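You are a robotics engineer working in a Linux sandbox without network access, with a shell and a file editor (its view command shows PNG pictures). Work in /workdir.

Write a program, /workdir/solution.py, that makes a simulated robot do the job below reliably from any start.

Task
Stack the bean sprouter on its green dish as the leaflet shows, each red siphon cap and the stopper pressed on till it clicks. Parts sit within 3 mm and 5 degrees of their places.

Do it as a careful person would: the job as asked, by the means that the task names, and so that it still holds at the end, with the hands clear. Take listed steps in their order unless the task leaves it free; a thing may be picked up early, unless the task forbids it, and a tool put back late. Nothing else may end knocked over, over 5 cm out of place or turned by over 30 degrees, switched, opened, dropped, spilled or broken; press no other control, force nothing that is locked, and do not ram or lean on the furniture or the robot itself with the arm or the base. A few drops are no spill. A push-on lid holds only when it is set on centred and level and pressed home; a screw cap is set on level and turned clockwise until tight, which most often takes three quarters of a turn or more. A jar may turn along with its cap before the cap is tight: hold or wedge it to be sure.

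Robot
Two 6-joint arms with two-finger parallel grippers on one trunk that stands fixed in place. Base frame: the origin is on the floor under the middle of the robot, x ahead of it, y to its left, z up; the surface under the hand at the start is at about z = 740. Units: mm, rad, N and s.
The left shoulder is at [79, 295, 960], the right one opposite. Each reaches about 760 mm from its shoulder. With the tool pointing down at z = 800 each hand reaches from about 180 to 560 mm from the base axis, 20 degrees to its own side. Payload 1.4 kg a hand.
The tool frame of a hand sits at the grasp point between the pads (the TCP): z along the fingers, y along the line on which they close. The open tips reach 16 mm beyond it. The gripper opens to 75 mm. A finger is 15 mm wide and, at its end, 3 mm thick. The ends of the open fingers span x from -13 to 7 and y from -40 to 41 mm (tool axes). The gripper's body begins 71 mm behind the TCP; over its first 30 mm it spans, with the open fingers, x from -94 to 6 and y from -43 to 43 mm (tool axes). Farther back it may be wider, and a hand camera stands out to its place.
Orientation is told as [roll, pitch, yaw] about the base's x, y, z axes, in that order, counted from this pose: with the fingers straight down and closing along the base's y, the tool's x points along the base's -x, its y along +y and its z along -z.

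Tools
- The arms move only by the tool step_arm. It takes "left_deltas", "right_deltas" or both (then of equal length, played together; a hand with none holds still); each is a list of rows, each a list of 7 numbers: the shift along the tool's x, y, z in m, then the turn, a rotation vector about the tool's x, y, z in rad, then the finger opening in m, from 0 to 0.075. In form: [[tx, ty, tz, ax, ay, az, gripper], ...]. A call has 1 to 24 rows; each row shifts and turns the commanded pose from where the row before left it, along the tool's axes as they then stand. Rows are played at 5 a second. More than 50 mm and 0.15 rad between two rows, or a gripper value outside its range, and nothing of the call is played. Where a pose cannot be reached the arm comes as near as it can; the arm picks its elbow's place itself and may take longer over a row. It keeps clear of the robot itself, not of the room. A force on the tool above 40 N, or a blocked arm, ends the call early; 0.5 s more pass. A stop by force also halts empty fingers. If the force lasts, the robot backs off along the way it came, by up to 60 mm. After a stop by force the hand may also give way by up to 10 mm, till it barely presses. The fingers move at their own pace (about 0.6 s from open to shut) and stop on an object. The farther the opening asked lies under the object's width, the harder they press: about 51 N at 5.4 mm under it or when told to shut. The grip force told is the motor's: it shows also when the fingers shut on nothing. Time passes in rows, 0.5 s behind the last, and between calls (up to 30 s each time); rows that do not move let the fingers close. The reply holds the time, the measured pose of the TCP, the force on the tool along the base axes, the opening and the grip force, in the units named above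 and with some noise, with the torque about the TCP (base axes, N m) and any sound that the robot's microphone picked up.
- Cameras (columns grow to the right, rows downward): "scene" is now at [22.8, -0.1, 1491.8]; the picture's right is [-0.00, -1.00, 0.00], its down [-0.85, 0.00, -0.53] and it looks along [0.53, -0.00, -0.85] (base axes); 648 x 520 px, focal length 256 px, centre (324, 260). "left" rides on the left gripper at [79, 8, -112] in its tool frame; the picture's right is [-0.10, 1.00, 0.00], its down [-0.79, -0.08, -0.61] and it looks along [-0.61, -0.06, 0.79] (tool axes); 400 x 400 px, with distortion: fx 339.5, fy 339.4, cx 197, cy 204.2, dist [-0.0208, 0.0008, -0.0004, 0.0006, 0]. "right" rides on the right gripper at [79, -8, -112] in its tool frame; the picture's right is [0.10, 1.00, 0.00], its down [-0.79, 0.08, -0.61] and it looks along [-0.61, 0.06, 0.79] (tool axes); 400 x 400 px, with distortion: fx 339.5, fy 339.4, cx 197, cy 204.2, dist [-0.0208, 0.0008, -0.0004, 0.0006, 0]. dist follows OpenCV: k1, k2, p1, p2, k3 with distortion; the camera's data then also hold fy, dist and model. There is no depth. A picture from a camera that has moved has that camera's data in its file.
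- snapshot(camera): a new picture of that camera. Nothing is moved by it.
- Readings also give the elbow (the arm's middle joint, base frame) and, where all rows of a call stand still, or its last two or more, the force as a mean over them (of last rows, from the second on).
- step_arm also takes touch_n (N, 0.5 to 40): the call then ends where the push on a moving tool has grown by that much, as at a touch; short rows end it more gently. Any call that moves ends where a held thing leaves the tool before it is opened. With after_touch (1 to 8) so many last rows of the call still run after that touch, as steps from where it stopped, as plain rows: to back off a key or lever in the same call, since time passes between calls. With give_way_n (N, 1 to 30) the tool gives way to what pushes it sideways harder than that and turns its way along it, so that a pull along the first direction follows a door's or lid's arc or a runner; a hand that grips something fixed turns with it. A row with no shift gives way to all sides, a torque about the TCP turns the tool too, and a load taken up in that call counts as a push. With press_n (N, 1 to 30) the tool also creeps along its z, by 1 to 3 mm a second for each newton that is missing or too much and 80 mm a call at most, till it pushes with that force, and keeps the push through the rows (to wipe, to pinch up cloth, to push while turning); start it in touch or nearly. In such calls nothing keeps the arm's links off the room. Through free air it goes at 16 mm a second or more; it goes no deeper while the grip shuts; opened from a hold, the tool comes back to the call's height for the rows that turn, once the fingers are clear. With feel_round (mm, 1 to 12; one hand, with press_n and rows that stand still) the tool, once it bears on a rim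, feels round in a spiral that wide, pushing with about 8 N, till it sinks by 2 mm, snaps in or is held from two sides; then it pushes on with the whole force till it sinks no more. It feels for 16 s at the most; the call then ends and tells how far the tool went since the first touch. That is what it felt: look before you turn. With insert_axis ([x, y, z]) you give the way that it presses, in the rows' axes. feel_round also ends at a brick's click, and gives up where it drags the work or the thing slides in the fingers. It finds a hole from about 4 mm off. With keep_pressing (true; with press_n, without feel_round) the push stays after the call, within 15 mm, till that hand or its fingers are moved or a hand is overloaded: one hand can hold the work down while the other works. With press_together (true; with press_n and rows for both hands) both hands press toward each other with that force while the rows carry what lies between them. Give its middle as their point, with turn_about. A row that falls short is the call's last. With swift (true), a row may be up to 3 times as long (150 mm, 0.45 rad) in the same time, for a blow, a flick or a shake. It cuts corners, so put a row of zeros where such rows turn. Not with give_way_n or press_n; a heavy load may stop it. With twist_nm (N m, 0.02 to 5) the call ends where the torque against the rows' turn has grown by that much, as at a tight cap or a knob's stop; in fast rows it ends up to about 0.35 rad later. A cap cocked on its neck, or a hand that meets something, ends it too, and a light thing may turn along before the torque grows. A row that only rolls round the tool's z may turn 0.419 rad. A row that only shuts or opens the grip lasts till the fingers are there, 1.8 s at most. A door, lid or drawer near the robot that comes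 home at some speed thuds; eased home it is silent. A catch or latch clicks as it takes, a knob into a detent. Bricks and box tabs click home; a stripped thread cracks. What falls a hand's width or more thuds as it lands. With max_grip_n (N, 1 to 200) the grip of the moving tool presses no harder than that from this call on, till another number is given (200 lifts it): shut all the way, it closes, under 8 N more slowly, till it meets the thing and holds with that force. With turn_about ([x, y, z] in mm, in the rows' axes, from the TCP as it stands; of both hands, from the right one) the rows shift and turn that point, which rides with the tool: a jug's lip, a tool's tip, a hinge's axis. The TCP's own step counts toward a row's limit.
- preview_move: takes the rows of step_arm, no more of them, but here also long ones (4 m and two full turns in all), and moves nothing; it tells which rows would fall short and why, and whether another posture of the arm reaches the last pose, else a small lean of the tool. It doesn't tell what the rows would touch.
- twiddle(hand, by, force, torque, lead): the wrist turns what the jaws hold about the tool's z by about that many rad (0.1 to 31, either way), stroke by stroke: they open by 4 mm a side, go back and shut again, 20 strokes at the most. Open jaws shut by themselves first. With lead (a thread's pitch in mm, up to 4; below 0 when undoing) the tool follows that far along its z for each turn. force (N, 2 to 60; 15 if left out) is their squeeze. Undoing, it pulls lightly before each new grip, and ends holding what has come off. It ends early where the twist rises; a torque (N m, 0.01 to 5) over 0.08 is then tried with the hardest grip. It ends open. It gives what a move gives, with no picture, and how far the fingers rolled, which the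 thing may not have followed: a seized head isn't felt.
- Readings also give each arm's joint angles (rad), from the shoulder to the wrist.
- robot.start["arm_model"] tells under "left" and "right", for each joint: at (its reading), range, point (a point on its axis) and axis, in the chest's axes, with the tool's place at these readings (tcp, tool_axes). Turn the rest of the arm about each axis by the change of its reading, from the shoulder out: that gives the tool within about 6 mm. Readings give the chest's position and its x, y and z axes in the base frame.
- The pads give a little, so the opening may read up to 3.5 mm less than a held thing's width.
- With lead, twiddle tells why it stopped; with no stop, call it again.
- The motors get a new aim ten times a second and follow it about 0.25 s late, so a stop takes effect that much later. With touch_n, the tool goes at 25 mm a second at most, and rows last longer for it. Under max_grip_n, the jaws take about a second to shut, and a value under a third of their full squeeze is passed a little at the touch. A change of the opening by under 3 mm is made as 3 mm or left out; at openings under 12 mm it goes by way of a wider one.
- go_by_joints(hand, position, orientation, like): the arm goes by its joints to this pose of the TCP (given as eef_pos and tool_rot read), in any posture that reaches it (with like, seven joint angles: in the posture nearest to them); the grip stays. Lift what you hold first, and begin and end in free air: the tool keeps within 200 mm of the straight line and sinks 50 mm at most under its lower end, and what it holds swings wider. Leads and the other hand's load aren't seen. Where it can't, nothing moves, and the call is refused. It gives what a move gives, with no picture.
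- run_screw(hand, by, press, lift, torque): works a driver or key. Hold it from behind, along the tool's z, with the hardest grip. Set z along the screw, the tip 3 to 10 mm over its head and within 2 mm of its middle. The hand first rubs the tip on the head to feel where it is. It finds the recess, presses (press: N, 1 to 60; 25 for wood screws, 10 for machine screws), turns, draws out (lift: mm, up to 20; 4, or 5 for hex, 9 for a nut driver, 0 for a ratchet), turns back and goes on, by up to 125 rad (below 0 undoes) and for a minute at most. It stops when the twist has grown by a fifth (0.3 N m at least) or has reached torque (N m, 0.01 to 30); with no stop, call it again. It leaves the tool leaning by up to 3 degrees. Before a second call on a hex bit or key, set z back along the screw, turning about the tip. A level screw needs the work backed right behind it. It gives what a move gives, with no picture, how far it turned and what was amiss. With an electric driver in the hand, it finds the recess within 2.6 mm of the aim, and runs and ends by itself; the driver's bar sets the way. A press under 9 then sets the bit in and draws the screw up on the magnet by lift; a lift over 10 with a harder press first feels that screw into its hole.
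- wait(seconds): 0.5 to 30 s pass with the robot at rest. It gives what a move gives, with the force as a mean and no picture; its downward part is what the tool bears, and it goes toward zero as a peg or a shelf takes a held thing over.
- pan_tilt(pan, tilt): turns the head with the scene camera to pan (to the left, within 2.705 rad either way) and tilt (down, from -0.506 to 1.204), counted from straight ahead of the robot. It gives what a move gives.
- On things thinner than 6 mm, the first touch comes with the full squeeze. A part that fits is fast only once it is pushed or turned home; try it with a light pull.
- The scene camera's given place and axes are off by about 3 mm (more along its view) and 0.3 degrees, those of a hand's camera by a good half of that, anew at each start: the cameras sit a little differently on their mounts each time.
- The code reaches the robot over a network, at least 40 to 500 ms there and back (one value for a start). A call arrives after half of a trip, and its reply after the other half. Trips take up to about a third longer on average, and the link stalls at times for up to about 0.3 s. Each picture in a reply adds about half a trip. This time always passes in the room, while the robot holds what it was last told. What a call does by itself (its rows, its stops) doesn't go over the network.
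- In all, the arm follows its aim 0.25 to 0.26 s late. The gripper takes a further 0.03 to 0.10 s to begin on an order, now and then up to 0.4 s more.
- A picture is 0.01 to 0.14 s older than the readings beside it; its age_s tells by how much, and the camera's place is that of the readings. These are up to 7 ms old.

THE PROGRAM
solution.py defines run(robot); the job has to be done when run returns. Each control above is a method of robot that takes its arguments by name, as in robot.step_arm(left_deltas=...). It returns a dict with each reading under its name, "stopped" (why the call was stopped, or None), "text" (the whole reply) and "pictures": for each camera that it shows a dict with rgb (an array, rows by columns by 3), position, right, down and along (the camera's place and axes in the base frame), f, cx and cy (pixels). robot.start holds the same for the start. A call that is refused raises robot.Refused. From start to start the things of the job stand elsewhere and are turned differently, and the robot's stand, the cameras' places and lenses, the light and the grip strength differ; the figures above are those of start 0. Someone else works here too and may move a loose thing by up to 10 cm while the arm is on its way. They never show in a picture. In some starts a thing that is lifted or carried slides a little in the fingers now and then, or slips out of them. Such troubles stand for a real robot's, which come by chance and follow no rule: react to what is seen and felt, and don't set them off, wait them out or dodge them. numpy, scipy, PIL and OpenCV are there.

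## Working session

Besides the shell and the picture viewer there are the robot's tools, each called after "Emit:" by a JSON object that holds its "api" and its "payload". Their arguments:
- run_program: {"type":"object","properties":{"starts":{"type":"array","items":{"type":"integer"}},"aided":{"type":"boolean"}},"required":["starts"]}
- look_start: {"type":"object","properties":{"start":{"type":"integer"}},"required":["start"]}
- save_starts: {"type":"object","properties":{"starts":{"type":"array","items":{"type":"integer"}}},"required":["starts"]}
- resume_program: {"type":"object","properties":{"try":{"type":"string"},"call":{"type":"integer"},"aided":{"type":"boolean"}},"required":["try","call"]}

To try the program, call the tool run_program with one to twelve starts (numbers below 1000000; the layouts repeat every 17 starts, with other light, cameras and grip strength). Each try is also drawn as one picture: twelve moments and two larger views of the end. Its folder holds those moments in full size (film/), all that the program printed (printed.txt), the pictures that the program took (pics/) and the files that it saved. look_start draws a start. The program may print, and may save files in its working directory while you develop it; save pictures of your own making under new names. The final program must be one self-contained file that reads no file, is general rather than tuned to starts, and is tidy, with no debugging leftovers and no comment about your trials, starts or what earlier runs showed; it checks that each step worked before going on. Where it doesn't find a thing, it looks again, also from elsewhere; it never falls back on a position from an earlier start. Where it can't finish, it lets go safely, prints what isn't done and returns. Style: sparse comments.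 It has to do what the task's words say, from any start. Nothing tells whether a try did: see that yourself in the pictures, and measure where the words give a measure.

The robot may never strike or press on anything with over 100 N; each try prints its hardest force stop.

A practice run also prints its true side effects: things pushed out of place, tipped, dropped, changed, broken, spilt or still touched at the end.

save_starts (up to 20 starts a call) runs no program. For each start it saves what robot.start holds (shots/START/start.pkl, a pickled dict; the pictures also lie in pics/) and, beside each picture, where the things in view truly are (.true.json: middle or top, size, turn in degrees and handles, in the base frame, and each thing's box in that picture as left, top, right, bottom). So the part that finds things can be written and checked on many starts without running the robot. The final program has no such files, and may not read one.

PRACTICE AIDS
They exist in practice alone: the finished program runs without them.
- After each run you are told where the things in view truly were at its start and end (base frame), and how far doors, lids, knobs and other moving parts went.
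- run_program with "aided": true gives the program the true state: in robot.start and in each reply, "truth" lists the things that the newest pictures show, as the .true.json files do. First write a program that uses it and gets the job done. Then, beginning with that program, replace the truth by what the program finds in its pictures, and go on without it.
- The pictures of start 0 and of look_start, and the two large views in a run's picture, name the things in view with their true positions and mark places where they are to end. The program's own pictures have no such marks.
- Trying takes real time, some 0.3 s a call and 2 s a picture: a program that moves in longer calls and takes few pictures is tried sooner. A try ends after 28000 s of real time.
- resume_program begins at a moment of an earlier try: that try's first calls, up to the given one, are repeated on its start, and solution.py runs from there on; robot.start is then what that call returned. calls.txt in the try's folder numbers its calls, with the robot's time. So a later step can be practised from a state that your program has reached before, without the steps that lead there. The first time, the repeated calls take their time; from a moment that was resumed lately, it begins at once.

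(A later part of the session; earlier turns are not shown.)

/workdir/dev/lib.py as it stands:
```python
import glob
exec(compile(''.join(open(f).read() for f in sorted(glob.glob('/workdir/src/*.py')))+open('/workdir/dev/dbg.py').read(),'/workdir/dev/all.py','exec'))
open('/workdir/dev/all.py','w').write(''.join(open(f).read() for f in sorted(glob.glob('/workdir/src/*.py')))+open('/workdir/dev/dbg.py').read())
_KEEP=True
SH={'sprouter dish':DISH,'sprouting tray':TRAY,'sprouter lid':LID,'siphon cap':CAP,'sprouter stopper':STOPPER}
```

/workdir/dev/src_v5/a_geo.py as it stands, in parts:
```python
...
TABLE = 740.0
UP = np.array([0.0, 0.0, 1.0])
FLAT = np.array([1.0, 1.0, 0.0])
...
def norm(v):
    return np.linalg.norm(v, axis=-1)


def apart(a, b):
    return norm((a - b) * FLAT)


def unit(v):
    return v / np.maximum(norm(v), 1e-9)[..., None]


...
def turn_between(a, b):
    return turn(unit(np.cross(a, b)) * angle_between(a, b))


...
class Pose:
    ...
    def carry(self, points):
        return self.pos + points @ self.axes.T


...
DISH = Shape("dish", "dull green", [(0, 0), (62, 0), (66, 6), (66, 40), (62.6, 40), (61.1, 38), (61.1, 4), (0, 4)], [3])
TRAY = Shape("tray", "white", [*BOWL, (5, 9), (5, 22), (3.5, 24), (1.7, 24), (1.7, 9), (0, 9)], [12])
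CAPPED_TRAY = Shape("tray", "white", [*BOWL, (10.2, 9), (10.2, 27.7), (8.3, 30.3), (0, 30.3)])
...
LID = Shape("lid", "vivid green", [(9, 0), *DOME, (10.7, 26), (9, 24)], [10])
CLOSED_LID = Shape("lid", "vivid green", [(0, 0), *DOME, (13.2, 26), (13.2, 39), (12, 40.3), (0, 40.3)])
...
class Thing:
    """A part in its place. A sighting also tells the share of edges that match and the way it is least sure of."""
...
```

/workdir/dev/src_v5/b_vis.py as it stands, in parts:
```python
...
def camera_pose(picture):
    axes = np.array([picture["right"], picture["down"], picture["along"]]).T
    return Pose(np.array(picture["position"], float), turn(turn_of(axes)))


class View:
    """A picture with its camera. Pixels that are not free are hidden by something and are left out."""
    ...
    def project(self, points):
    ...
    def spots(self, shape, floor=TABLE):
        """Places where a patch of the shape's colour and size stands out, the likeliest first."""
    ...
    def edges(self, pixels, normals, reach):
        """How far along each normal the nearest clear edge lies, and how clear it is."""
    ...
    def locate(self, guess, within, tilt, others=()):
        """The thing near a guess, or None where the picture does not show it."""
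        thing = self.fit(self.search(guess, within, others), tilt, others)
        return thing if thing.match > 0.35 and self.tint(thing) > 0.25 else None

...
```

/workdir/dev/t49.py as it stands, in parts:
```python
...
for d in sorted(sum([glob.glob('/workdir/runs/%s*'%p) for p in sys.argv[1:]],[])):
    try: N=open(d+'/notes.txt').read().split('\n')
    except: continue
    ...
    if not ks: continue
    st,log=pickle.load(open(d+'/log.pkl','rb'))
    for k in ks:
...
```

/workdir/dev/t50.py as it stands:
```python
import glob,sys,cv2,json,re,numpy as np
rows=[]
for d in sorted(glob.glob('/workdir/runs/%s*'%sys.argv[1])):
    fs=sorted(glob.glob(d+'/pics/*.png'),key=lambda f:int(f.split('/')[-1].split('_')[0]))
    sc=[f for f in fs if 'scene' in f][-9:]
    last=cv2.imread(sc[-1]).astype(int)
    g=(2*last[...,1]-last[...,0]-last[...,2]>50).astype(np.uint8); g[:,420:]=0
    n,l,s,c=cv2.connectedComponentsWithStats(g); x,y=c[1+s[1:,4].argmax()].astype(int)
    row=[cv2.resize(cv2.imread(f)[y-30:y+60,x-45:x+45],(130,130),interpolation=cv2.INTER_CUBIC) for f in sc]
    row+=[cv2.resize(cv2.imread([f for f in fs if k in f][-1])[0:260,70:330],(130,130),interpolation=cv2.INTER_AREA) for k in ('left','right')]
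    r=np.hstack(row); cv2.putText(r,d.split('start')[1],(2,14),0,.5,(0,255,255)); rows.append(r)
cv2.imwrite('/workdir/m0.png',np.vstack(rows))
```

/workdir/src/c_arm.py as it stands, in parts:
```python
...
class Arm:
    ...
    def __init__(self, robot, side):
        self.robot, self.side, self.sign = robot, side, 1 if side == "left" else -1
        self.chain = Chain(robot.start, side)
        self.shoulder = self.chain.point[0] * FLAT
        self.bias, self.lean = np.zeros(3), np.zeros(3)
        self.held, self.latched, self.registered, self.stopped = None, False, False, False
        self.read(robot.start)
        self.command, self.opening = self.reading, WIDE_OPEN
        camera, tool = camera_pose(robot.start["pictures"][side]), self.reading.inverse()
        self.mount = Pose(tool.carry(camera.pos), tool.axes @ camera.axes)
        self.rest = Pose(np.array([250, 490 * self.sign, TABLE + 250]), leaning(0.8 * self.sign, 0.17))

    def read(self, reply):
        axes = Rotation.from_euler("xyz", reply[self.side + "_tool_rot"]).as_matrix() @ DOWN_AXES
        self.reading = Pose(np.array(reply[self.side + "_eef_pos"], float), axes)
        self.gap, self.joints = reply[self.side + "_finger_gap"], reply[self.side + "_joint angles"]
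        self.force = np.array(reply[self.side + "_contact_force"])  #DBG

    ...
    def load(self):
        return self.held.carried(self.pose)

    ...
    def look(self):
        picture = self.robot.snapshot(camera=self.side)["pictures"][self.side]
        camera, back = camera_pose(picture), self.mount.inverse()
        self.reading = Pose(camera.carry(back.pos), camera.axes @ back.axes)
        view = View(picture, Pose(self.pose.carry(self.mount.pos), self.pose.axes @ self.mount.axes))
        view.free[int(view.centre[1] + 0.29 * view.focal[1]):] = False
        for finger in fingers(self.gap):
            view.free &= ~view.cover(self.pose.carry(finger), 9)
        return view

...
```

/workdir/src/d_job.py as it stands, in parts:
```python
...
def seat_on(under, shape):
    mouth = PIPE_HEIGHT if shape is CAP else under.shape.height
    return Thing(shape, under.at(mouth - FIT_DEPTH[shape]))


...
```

View /workdir/m0.png

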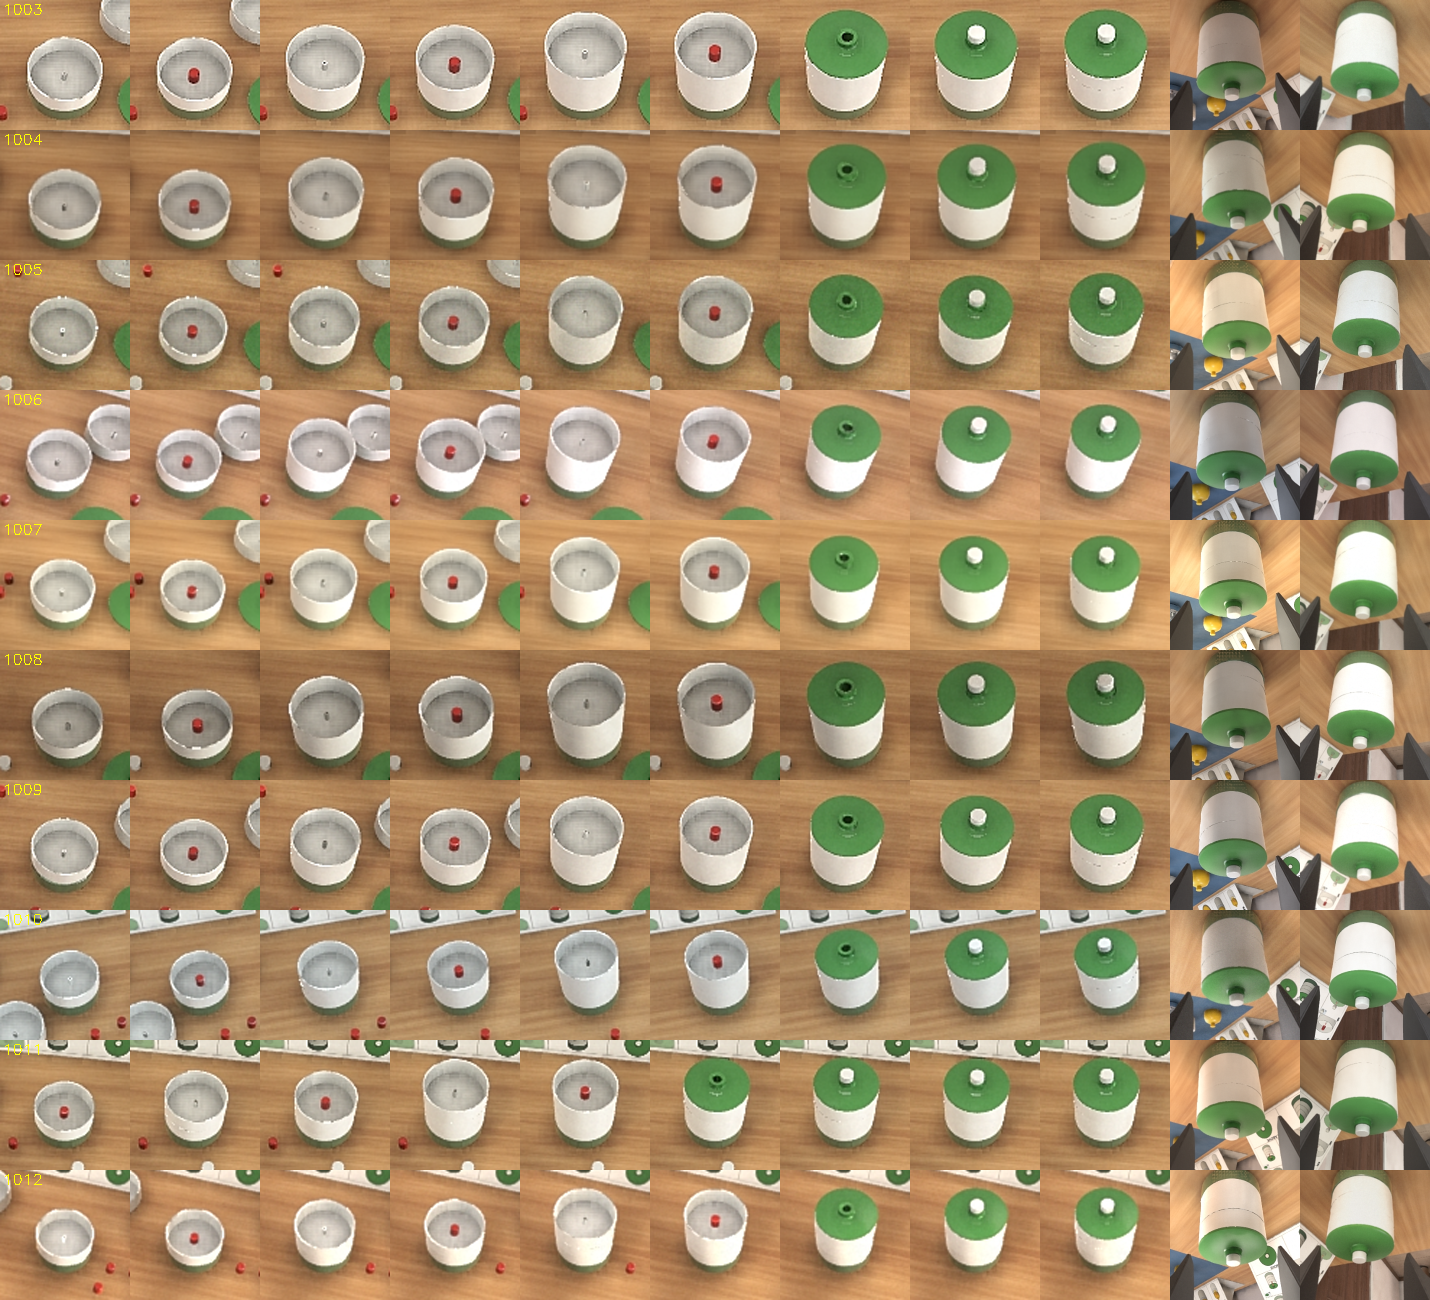

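Emit:
{"api": "run_program", "payload": {"starts": [1013,1014,1015,1016,1017,1018,1019,52310,77421,91234]}}

```text
start 1013: the program ran to its end; ended at 792 s after 436 calls; force stops 0; side effects: none; picture: runs/039_start1013/film.png
truly, at the start (base frame, mm): sprouter dish middle [606.0, 71.0, 760.0], turned 157.0 degrees; sprouting tray middle [407.0, 368.0, 762.0], turned 171.0 degrees; sprouting tray middle [644.0, 333.0, 762.0], turned 136.0 degrees; sprouting tray middle [651.0, -122.0, 762.0], turned -107.0 degrees; sprouter lid middle [438.0, -135.0, 753.0], turned 82.0 degrees; siphon cap middle [522.0, 428.0, 751.0], turned -168.0 degrees; siphon cap middle [468.0, 108.0, 751.0], turned -65.0 degrees; siphon cap middle [424.0, 109.0, 751.0], turned 37.0 degrees; sprouter stopper middle [378.0, 19.0, 752.0], turned 142.0 degrees; squeezer strainer middle [440.0, -300.0, 754.0], turned -90.0 degrees; lemon cone middle [410.0, -410.0, 765.0], turned -90.0 degrees
truly, at the end (base frame, mm): sprouter dish middle [510.0, 15.0, 760.0], turned 131.0 degrees; sprouting tray middle [509.0, 15.0, 795.0], turned 136.0 degrees; sprouting tray middle [508.0, 15.0, 832.0], turned 68.0 degrees; sprouting tray middle [509.0, 15.0, 869.0], turned -88.0 degrees; sprouter lid middle [510.0, 15.0, 897.0], turned 99.0 degrees; sprouter stopper middle [510.0, 15.0, 912.0], turned 110.0 degrees; lemon cone middle [410.0, -410.0, 765.0], turned -90.0 degrees; lime cone middle [410.0, -500.0, 757.0], turned -90.0 degrees; squeezer strainer middle [440.0, -300.0, 754.0], turned -90.0 degrees; squeezer jug middle [530.0, -420.0, 774.0], turned -90.0 degrees

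start 1014: the program ran to its end; ended at 955 s after 518 calls; force stops 0; side effects: none; picture: runs/039_start1014/film.png
truly, at the start (base frame, mm): sprouter dish middle [577.0, -44.0, 760.0], turned 87.0 degrees; sprouting tray middle [423.0, 158.0, 762.0], turned -65.0 degrees; sprouting tray middle [617.0, 203.0, 762.0], turned 96.0 degrees; sprouting tray middle [642.0, -232.0, 762.0], turned 8.0 degrees; sprouter lid middle [383.0, -271.0, 753.0], turned -155.0 degrees; siphon cap middle [393.0, -58.0, 751.0], turned 103.0 degrees; siphon cap middle [319.0, -41.0, 751.0], turned -16.0 degrees; siphon cap middle [400.0, 22.0, 751.0], turned 48.0 degrees; sprouter stopper middle [533.0, -227.0, 752.0], turned -67.0 degrees; squeezer strainer middle [390.0, -450.0, 754.0], turned -90.0 degrees; squeezer cover middle [580.0, -460.0, 777.0], turned -90.0 degrees
truly, at the end (base frame, mm): sprouter dish middle [436.0, -9.0, 760.0], turned 108.0 degrees; sprouting tray middle [435.0, -9.0, 795.0], turned -72.0 degrees; sprouting tray middle [434.0, -8.0, 832.0], turned 66.0 degrees; sprouting tray middle [434.0, -8.0, 869.0], turned 58.0 degrees; sprouter lid middle [435.0, -8.0, 897.0], turned -127.0 degrees; sprouter stopper middle [435.0, -8.0, 912.0], turned -37.0 degrees; lemon cone middle [360.0, -560.0, 765.0], turned -90.0 degrees; squeezer strainer middle [390.0, -450.0, 754.0], turned -90.0 degrees; lime cone middle [360.0, -650.0, 757.0], turned -90.0 degrees; squeezer jug middle [480.0, -570.0, 774.0], turned -90.0 degrees; squeezer cover middle [580.0, -460.0, 777.0], turned -90.0 degrees
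Setback: the siphon cap is not where it was
Setback: the right arm stopped: the lid has slipped out
Setback: the right arm stopped: the lid has slipped out

start 1015: the program ran to its end; ended at 807 s after 482 calls; force stops 0; side effects: none; picture: runs/039_start1015/film.png
truly, at the start (base frame, mm): sprouter dish middle [625.0, 6.0, 760.0], turned -6.0 degrees; sprouting tray middle [455.0, 205.0, 762.0], turned -137.0 degrees; sprouting tray middle [670.0, 194.0, 762.0], turned 77.0 degrees; sprouting tray middle [662.0, -285.0, 762.0], turned -43.0 degrees; sprouter lid middle [462.0, -306.0, 753.0], turned -17.0 degrees; siphon cap middle [467.0, -192.0, 751.0], turned -169.0 degrees; siphon cap middle [403.0, -137.0, 751.0], turned 124.0 degrees; siphon cap middle [510.0, -117.0, 751.0], turned 154.0 degrees; sprouter stopper middle [469.0, 40.0, 752.0], turned 61.0 degrees; squeezer strainer middle [440.0, -450.0, 754.0], turned -90.0 degrees
truly, at the end (base frame, mm): sprouter dish middle [470.0, 9.0, 760.0], turned 46.0 degrees; sprouting tray middle [468.0, 9.0, 795.0], turned -149.0 degrees; sprouting tray middle [468.0, 9.0, 869.0], turned 35.0 degrees; sprouting tray middle [467.0, 8.0, 832.0], turned 13.0 degrees; sprouter lid middle [469.0, 10.0, 897.0], turned 21.0 degrees; sprouter stopper middle [469.0, 10.0, 912.0], turned 60.0 degrees; lemon cone middle [410.0, -560.0, 765.0], turned -90.0 degrees; squeezer strainer middle [440.0, -450.0, 754.0], turned -90.0 degrees; lime cone middle [410.0, -650.0, 757.0], turned -90.0 degrees; squeezer jug middle [530.0, -570.0, 774.0], turned -90.0 degrees; squeezer cover middle [630.0, -460.0, 777.0], turned -90.0 degrees
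Setback: the dish is not where it was

start 1016: the program ran to its end; ended at 859 s after 447 calls; force stops 0; side effects: none; picture: runs/039_start1016/film.png
truly, at the start (base frame, mm): sprouter dish middle [481.0, 45.0, 760.0], turned -91.0 degrees; sprouting tray middle [375.0, 243.0, 762.0], turned -87.0 degrees; sprouting tray middle [563.0, 257.0, 762.0], turned -71.0 degrees; sprouting tray middle [574.0, -180.0, 762.0], turned -177.0 degrees; sprouter lid middle [368.0, -157.0, 753.0], turned -161.0 degrees; siphon cap middle [268.0, 27.0, 751.0], turned 149.0 degrees; siphon cap middle [619.0, 96.0, 751.0], turned -31.0 degrees; siphon cap middle [316.0, 139.0, 751.0], turned 77.0 degrees; sprouter stopper middle [586.0, -18.0, 752.0], turned 117.0 degrees; squeezer strainer middle [340.0, -350.0, 754.0], turned -90.0 degrees
truly, at the end (base frame, mm): sprouter dish middle [432.0, -4.0, 760.0], turned -90.0 degrees; sprouting tray middle [431.0, -3.0, 795.0], turned -105.0 degrees; sprouting tray middle [431.0, -3.0, 832.0], turned -96.0 degrees; sprouting tray middle [431.0, -3.0, 869.0], turned -155.0 degrees; sprouter lid middle [432.0, -4.0, 897.0], turned -126.0 degrees; sprouter stopper middle [432.0, -4.0, 912.0], turned 98.0 degrees; lemon cone middle [310.0, -460.0, 765.0], turned -90.0 degrees; lime cone middle [310.0, -550.0, 757.0], turned -90.0 degrees; squeezer jug middle [430.0, -470.0, 774.0], turned -90.0 degrees; squeezer strainer middle [340.0, -350.0, 754.0], turned -90.0 degrees; squeezer cover middle [530.0, -360.0, 777.0], turned -90.0 degrees

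start 1017: the program ran to its end; ended at 836 s after 444 calls; force stops 0; side effects: none; picture: runs/039_start1017/film.png
truly, at the start (base frame, mm): sprouter dish middle [510.0, 20.0, 760.0], turned -90.0 degrees; sprouting tray middle [376.0, 226.0, 762.0], turned -88.0 degrees; sprouting tray middle [570.0, 205.0, 762.0], turned -90.0 degrees; sprouting tray middle [626.0, -164.0, 762.0], turned 111.0 degrees; sprouter lid middle [383.0, -254.0, 753.0], turned 174.0 degrees; siphon cap middle [588.0, 326.0, 751.0], turned -147.0 degrees; siphon cap middle [409.0, 66.0, 751.0], turned 120.0 degrees; siphon cap middle [665.0, 63.0, 751.0], turned -84.0 degrees; sprouter stopper middle [409.0, -63.0, 752.0], turned 47.0 degrees; squeezer strainer middle [390.0, -400.0, 754.0], turned -90.0 degrees; squeezer cover middle [580.0, -410.0, 777.0], turned -90.0 degrees
truly, at the end (base frame, mm): sprouter dish middle [430.0, -54.0, 760.0], turned -114.0 degrees; sprouting tray middle [430.0, -53.0, 795.0], turned -106.0 degrees; sprouting tray middle [429.0, -53.0, 832.0], turned -112.0 degrees; sprouting tray middle [429.0, -53.0, 869.0], turned 142.0 degrees; sprouter lid middle [430.0, -54.0, 897.0], turned -160.0 degrees; sprouter stopper middle [430.0, -54.0, 912.0], turned 71.0 degrees; lemon cone middle [360.0, -510.0, 765.0], turned -90.0 degrees; squeezer strainer middle [390.0, -400.0, 754.0], turned -90.0 degrees; lime cone middle [360.0, -600.0, 757.0], turned -90.0 degrees; squeezer jug middle [480.0, -520.0, 774.0], turned -90.0 degrees; squeezer cover middle [580.0, -410.0, 777.0], turned -90.0 degrees
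Setback: the left arm stopped: the dish has slipped out

start 1018: the program ran to its end; ended at 891 s after 548 calls; force stops 0; side effects: none; picture: runs/039_start1018/film.png
truly, at the start (base frame, mm): sprouter dish middle [541.0, -96.0, 760.0], turned -176.0 degrees; sprouting tray middle [438.0, 152.0, 762.0], turned 179.0 degrees; sprouting tray middle [621.0, 137.0, 762.0], turned 96.0 degrees; sprouting tray middle [658.0, -318.0, 762.0], turned -60.0 degrees; sprouter lid middle [452.0, -349.0, 753.0], turned 102.0 degrees; siphon cap middle [405.0, -171.0, 751.0], turned 78.0 degrees; siphon cap middle [403.0, 4.0, 751.0], turned -105.0 degrees; siphon cap middle [490.0, 41.0, 751.0], turned -60.0 degrees; sprouter stopper middle [435.0, -72.0, 752.0], turned -93.0 degrees; squeezer strainer middle [440.0, -500.0, 754.0], turned -90.0 degrees; lemon cone middle [410.0, -610.0, 765.0], turned -90.0 degrees
truly, at the end (base frame, mm): sprouter dish middle [451.0, -16.0, 760.0], turned -142.0 degrees; sprouting tray middle [450.0, -16.0, 795.0], turned 169.0 degrees; sprouting tray middle [450.0, -17.0, 832.0], turned 69.0 degrees; sprouting tray middle [451.0, -17.0, 869.0], turned 0.0 degrees; sprouter lid middle [450.0, -16.0, 897.0], turned 145.0 degrees; sprouter stopper middle [450.0, -16.0, 912.0], turned -89.0 degrees; lemon cone middle [410.0, -610.0, 765.0], turned -90.0 degrees; squeezer strainer middle [440.0, -500.0, 754.0], turned -90.0 degrees; lime cone middle [410.0, -700.0, 757.0], turned -90.0 degrees; squeezer jug middle [530.0, -620.0, 774.0], turned -90.0 degrees; squeezer cover middle [630.0, -510.0, 777.0], turned -90.0 degrees
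Setback: the dish is not where it was

start 1019: the program ran to its end; ended at 747 s after 438 calls; force stops 0; side effects: none; picture: runs/039_start1019/film.png
truly, at the start (base frame, mm): sprouter dish middle [517.0, 22.0, 760.0], turned -91.0 degrees; sprouting tray middle [375.0, 214.0, 762.0], turned -41.0 degrees; sprouting tray middle [627.0, 220.0, 762.0], turned -29.0 degrees; sprouting tray middle [616.0, -273.0, 762.0], turned -169.0 degrees; sprouter lid middle [409.0, -223.0, 753.0], turned 175.0 degrees; siphon cap middle [556.0, -148.0, 751.0], turned 48.0 degrees; siphon cap middle [392.0, -2.0, 751.0], turned -144.0 degrees; siphon cap middle [604.0, -99.0, 751.0], turned 70.0 degrees; sprouter stopper middle [501.0, 144.0, 752.0], turned 105.0 degrees; squeezer strainer middle [390.0, -400.0, 754.0], turned -90.0 degrees; squeezer cover middle [580.0, -410.0, 777.0], turned -90.0 degrees
truly, at the end (base frame, mm): sprouter dish middle [419.0, 22.0, 760.0], turned -100.0 degrees; sprouting tray middle [418.0, 22.0, 795.0], turned -52.0 degrees; sprouting tray middle [417.0, 21.0, 832.0], turned -71.0 degrees; sprouting tray middle [418.0, 21.0, 869.0], turned -69.0 degrees; sprouter lid middle [419.0, 22.0, 897.0], turned -156.0 degrees; sprouter stopper middle [419.0, 22.0, 912.0], turned 86.0 degrees; lemon cone middle [360.0, -510.0, 765.0], turned -90.0 degrees; lime cone middle [360.0, -600.0, 757.0], turned -90.0 degrees; squeezer strainer middle [390.0, -400.0, 754.0], turned -90.0 degrees; squeezer jug middle [480.0, -520.0, 774.0], turned -90.0 degrees; squeezer cover middle [580.0, -410.0, 777.0], turned -90.0 degrees

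start 52310: the program ran to its end; ended at 852 s after 426 calls; force stops 0; side effects: none; picture: runs/039_start52310/film.png
truly, at the start (base frame, mm): sprouter dish middle [540.0, -38.0, 760.0], turned 81.0 degrees; sprouting tray middle [310.0, 171.0, 762.0], turned -78.0 degrees; sprouting tray middle [530.0, 203.0, 762.0], turned 81.0 degrees; sprouting tray middle [579.0, -238.0, 762.0], turned 16.0 degrees; sprouter lid middle [342.0, -198.0, 753.0], turned -84.0 degrees; siphon cap middle [339.0, -89.0, 751.0], turned -102.0 degrees; siphon cap middle [332.0, 57.0, 751.0], turned 108.0 degrees; siphon cap middle [355.0, -308.0, 751.0], turned -38.0 degrees; sprouter stopper middle [386.0, -53.0, 752.0], turned -134.0 degrees; squeezer strainer middle [340.0, -450.0, 754.0], turned -90.0 degrees; squeezer cover middle [530.0, -460.0, 777.0], turned -90.0 degrees
truly, at the end (base frame, mm): sprouter dish middle [445.0, -14.0, 760.0], turned 94.0 degrees; sprouting tray middle [444.0, -15.0, 795.0], turned -83.0 degrees; sprouting tray middle [443.0, -16.0, 832.0], turned 61.0 degrees; sprouting tray middle [444.0, -15.0, 869.0], turned 45.0 degrees; sprouter lid middle [445.0, -14.0, 897.0], turned -67.0 degrees; sprouter stopper middle [445.0, -14.0, 912.0], turned -172.0 degrees; lemon cone middle [310.0, -560.0, 765.0], turned -90.0 degrees; squeezer strainer middle [340.0, -450.0, 754.0], turned -90.0 degrees; lime cone middle [310.0, -650.0, 757.0], turned -90.0 degrees; squeezer jug middle [430.0, -570.0, 774.0], turned -90.0 degrees; squeezer cover middle [530.0, -460.0, 777.0], turned -90.0 degrees

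start 77421: the program ran to its end; ended at 757 s after 389 calls; force stops 0; side effects: none; picture: runs/039_start77421/film.png
truly, at the start (base frame, mm): sprouter dish middle [558.0, 103.0, 760.0], turned -120.0 degrees; sprouting tray middle [388.0, 312.0, 762.0], turned 155.0 degrees; sprouting tray middle [567.0, 326.0, 762.0], turned -89.0 degrees; sprouting tray middle [613.0, -101.0, 762.0], turned 72.0 degrees; sprouter lid middle [359.0, -115.0, 753.0], turned 35.0 degrees; siphon cap middle [559.0, 222.0, 751.0], turned -178.0 degrees; siphon cap middle [304.0, 9.0, 751.0], turned 66.0 degrees; siphon cap middle [379.0, 91.0, 751.0], turned 169.0 degrees; sprouter stopper middle [488.0, -182.0, 752.0], turned 96.0 degrees; squeezer strainer middle [390.0, -350.0, 754.0], turned -90.0 degrees; squeezer cover middle [580.0, -360.0, 777.0], turned -90.0 degrees; lemon cone middle [360.0, -460.0, 765.0], turned -90.0 degrees; squeezer jug middle [480.0, -470.0, 774.0], turned -90.0 degrees
truly, at the end (base frame, mm): sprouter dish middle [475.0, 10.0, 760.0], turned -133.0 degrees; sprouting tray middle [474.0, 11.0, 795.0], turned 131.0 degrees; sprouting tray middle [474.0, 12.0, 832.0], turned -114.0 degrees; sprouting tray middle [474.0, 11.0, 869.0], turned 110.0 degrees; sprouter lid middle [475.0, 10.0, 897.0], turned 41.0 degrees; sprouter stopper middle [475.0, 10.0, 912.0], turned 117.0 degrees; lemon cone middle [360.0, -460.0, 765.0], turned -90.0 degrees; lime cone middle [360.0, -550.0, 757.0], turned -90.0 degrees; squeezer strainer middle [390.0, -350.0, 754.0], turned -90.0 degrees; squeezer jug middle [480.0, -470.0, 774.0], turned -90.0 degrees; squeezer cover middle [580.0, -360.0, 777.0], turned -90.0 degrees

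start 91234: the program ran to its end; ended at 838 s after 414 calls; force stops 0; side effects: none; picture: runs/039_start91234/film.png
truly, at the start (base frame, mm): sprouter dish middle [625.0, 6.0, 760.0], turned -6.0 degrees; sprouting tray middle [455.0, 205.0, 762.0], turned -137.0 degrees; sprouting tray middle [670.0, 194.0, 762.0], turned 77.0 degrees; sprouting tray middle [662.0, -285.0, 762.0], turned -43.0 degrees; sprouter lid middle [462.0, -306.0, 753.0], turned -17.0 degrees; siphon cap middle [467.0, -192.0, 751.0], turned -169.0 degrees; siphon cap middle [403.0, -137.0, 751.0], turned 124.0 degrees; siphon cap middle [510.0, -117.0, 751.0], turned 154.0 degrees; sprouter stopper middle [469.0, 40.0, 752.0], turned 61.0 degrees; squeezer strainer middle [440.0, -450.0, 754.0], turned -90.0 degrees
truly, at the end (base frame, mm): sprouter dish middle [473.0, -1.0, 760.0], turned -28.0 degrees; sprouting tray middle [472.0, 0.0, 795.0], turned -141.0 degrees; sprouting tray middle [472.0, -1.0, 869.0], turned 47.0 degrees; sprouting tray middle [471.0, 0.0, 832.0], turned -8.0 degrees; sprouter lid middle [471.0, -1.0, 897.0], turned 19.0 degrees; sprouter stopper middle [471.0, -1.0, 912.0], turned 58.0 degrees; lemon cone middle [410.0, -560.0, 765.0], turned -90.0 degrees; squeezer strainer middle [440.0, -450.0, 754.0], turned -90.0 degrees; lime cone middle [410.0, -650.0, 757.0], turned -90.0 degrees; squeezer jug middle [530.0, -570.0, 774.0], turned -90.0 degrees; squeezer cover middle [630.0, -460.0, 777.0], turned -90.0 degrees
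Setback: the tray is not where it was
```

```bash
cd /workdir/dev && cat > t51.py <<'E'
"""side-edge measure of each level against the dish; checked against rounded truth where a log exists"""
from lib import *
import glob,pickle,sys,json,os
np.set_printoptions(suppress=True,precision=2,linewidth=200)
def measure(pics,xy):
    stack=[Thing(DISH,np.array([*xy,TABLE]))]
    for sh,sh2 in ((TRAY,CAPPED_TRAY),)*3+((LID,CLOSED_LID),):
        s=seat_on(stack[-1],sh); s.shape=sh2; stack.append(s)
    ac,of=[],[]
    for pic in pics:
        v=View(pic,camera_pose(pic)); seen=v.locate(stack[-1],35,0.1)
        if not seen: return None
        level=turn_between(seen.axis,UP); fr=Pose(stack[-1].foot-level@seen.foot,level)
        v.eye,v.axes=fr.carry(v.eye),fr.axes@v.axes
        c=stack[0].foot; tw=unit((v.eye-c)*FLAT); a=np.cross(UP,tw); D=apart(v.eye,c); r=66
        o=[]
        for z0,z1 in ((10,36),(44,73),(81,110),(118,147)):
            zs=np.arange(z0,z1,1.0); e=[]
            for sd in (-1,1):
                P=c+tw*r*r/D+a*sd*r*np.sqrt(1-(r/D)**2)+zs[:,None]*UP
                px=v.project(P); n=unit(v.project(P+0.2*UP)-px)[:,::-1]*[1,-1]
                k=((v.project(P+a)-px)*n).sum(1)
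                off,cl=v.edges(px,n,7); e.append(np.median(off/k))
            o.append(np.mean(e))
        ac.append(a); of.append(np.array(o)-o[0])
    return (np.linalg.pinv(ac)@of).T[:,:2]
E=[];L=[]
for d in sorted(sum([glob.glob('/workdir/runs/%s*'%p) for p in sys.argv[1:]],[])):
    if os.path.exists(d+'/log.pkl'):
        N=open(d+'/notes.txt').read().split('\n')
        ks=[int(l[1:l.index(']')]) for l in N if 'SHEAR' in l]
        if not ks: continue
        st,log=pickle.load(open(d+'/log.pkl','rb'))
        for k in ks:
            snaps=[(kw['camera'],r) for n,kw,r in log[:k] if n=='snapshot']
            ts=sorted([t for t in snaps[-1][1]['truth'] if t['name'].startswith('sprout') and 'stopper' not in t['name']],key=lambda t:t['centre'][2])
            if len(ts)!=5: continue
            P=np.array([t['centre'][:2] for t in ts])
            if k==ks[0]: L.append(norm(P-P[0]))
            S=measure([[r for c,r in snaps if c==s][-1]['pictures'][s] for s in ('left','right')],P[-1])
            if S is not None: E.append(S-(P-P[0])[:4])
    else:
        fs=sorted(glob.glob(d+'/pics/*.png'),key=lambda f:int(f.split('/')[-1].split('_')[0]))
        pics=[]
        for s in ('left','right'):
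            f=[f for f in fs if s in f][-1]; j=json.load(open(f[:-4]+'.json')); j['rgb']=cv2.imread(f)[...,::-1].copy(); pics.append(j)
        v=View(pics[0],camera_pose(pics[0])); xy=v.spots(LID,TABLE+145)[0].foot[:2]
        S=measure(pics,xy); print(d[14:],None if S is None else norm(S)[1:])
if E:
    E=np.array(E); print(len(E),'err median',np.median(E,0).tolist(),'robust sd',(1.48*np.median(abs(E-np.median(E,0)),0)).round(2).tolist())
    L=np.array(L); print('offset before centring, percentiles 50 90 100\n',np.percentile(L,[50,90,100],axis=0))
E
cat ../runs/038_start1003/pics/000_left.json; echo; python3 t51.py 018 019 020 024 029 030 032 036 037 038 039; cd ..; python3 dev/t50.py 039
```

```text
{"position": [263.5, 201.6, 1074.3], "right": [0.0998, 0.995, -0.0047], "down": [0.7868, -0.0761, 0.6125], "along": [0.609, -0.0649, -0.7904], "f": 339.5, "cx": 197.0, "cy": 204.2, "fy": 339.4, "dist": [-0.0208, 0.0008, -0.0004, 0.0006, 0], "model": "radial", "age_s": 0.039}Traceback (most recent call last):
  File "/workdir/dev/t51.py", line 47, in <module>
    v=View(pics[0],camera_pose(pics[0])); xy=v.spots(LID,TABLE+145)[0].foot[:2]
                                             ~~~~~~~~~~~~~~~~~~~~~~^^^
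IndexError: list index out of range
```

View /workdir/m0.png

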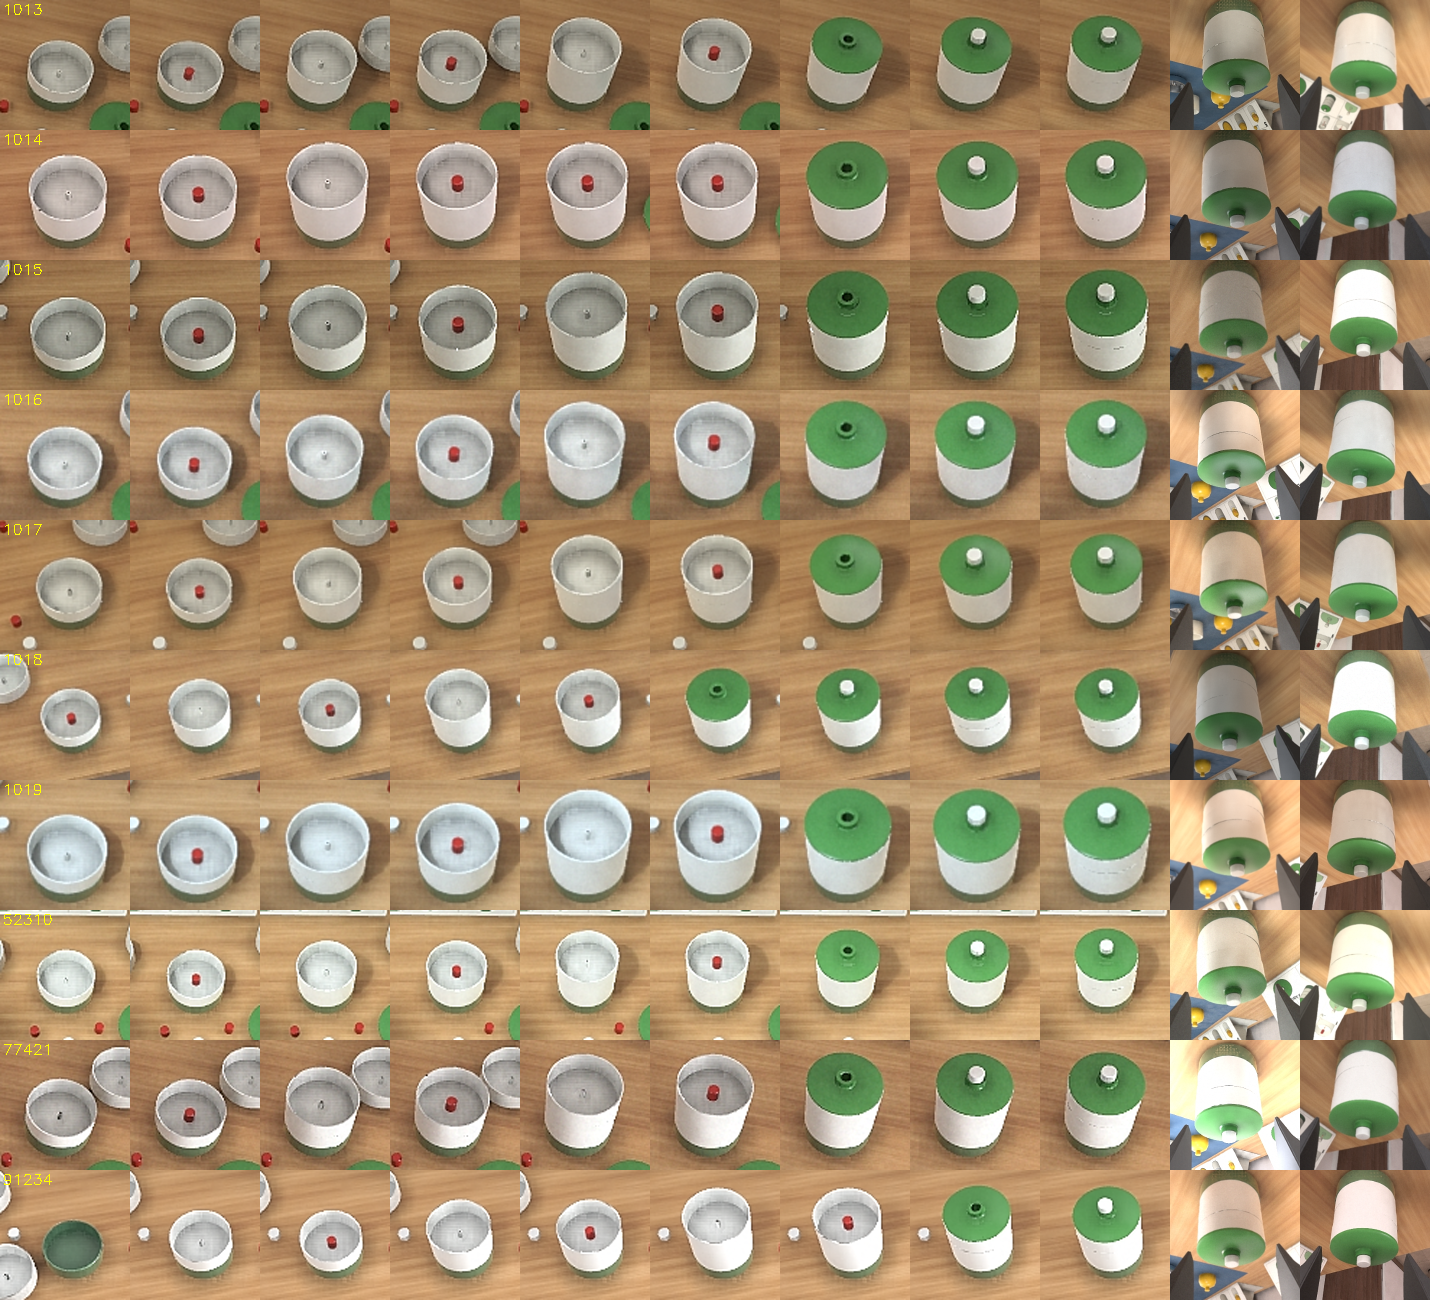

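```bash
cd /workdir/dev && python3 - <<'E'
s=open('t51.py').read()
s=s.replace("v=View(pics[0],camera_pose(pics[0])); xy=v.spots(LID,TABLE+145)[0].foot[:2]","xy=XY[int(d.split('start')[1])]")
s=s.replace("E=[];L=[]","""E=[];L=[]
XY={1003:(437,-47),1004:(455,-4),1005:(412,6),1006:(479,8),1007:(478,14),1008:(455,81),1009:(448,-3),1010:(512,-12),1011:(477,15),1012:(444,73),
1013:(510,15),1014:(435,-8),1015:(469,10),1016:(432,-4),1017:(430,-54),1018:(450,-16),1019:(419,22),52310:(445,-14),77421:(475,10),91234:(471,-1)}""")
open('t51.py','w').write(s)
E
python3 t51.py 018 019 020 024 029 030 032 036 037 038 039
```

```text
038_start1003 [0.34 0.79 0.39]
038_start1004 [0.22 0.42 0.95]
038_start1005 [0.09 1.1  0.46]
038_start1006 [0.3  0.92 0.7 ]
038_start1007 [0.22 0.63 0.33]
038_start1008 [0.34 1.14 1.13]
038_start1009 [0.43 0.88 0.24]
038_start1010 [0.38 0.93 0.42]
038_start1011 [0.29 0.58 0.04]
038_start1012 [0.53 1.27 0.74]
039_start1013 [0.21 0.68 0.3 ]
039_start1014 [0.17 0.88 0.69]
039_start1015 [0.2  1.33 0.56]
039_start1016 [0.19 0.85 0.46]
039_start1017 [0.03 0.56 1.08]
039_start1018 [0.15 0.61 0.22]
039_start1019 [0.22 1.54 0.7 ]
039_start52310 [0.35 1.87 0.76]
039_start77421 [1.12 1.37 0.46]
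039_start91234 [0.37 0.91 0.49]
142 err median [[0.0, 0.0], [1.1104071501835358, -0.04869016160924074], [1.1853381902439524, -0.1414389509244121], [1.0335228135893288, -0.20123847695237157]] robust sd [[0.0, 0.0], [0.54, 0.51], [0.61, 0.74], [0.75, 0.72]]
offset before centring, percentiles 50 90 100
 [[0.   1.   2.24 3.   3.61]
 [0.   1.41 2.35 4.12 4.47]
 [0.   2.24 3.61 4.47 5.39]]
```

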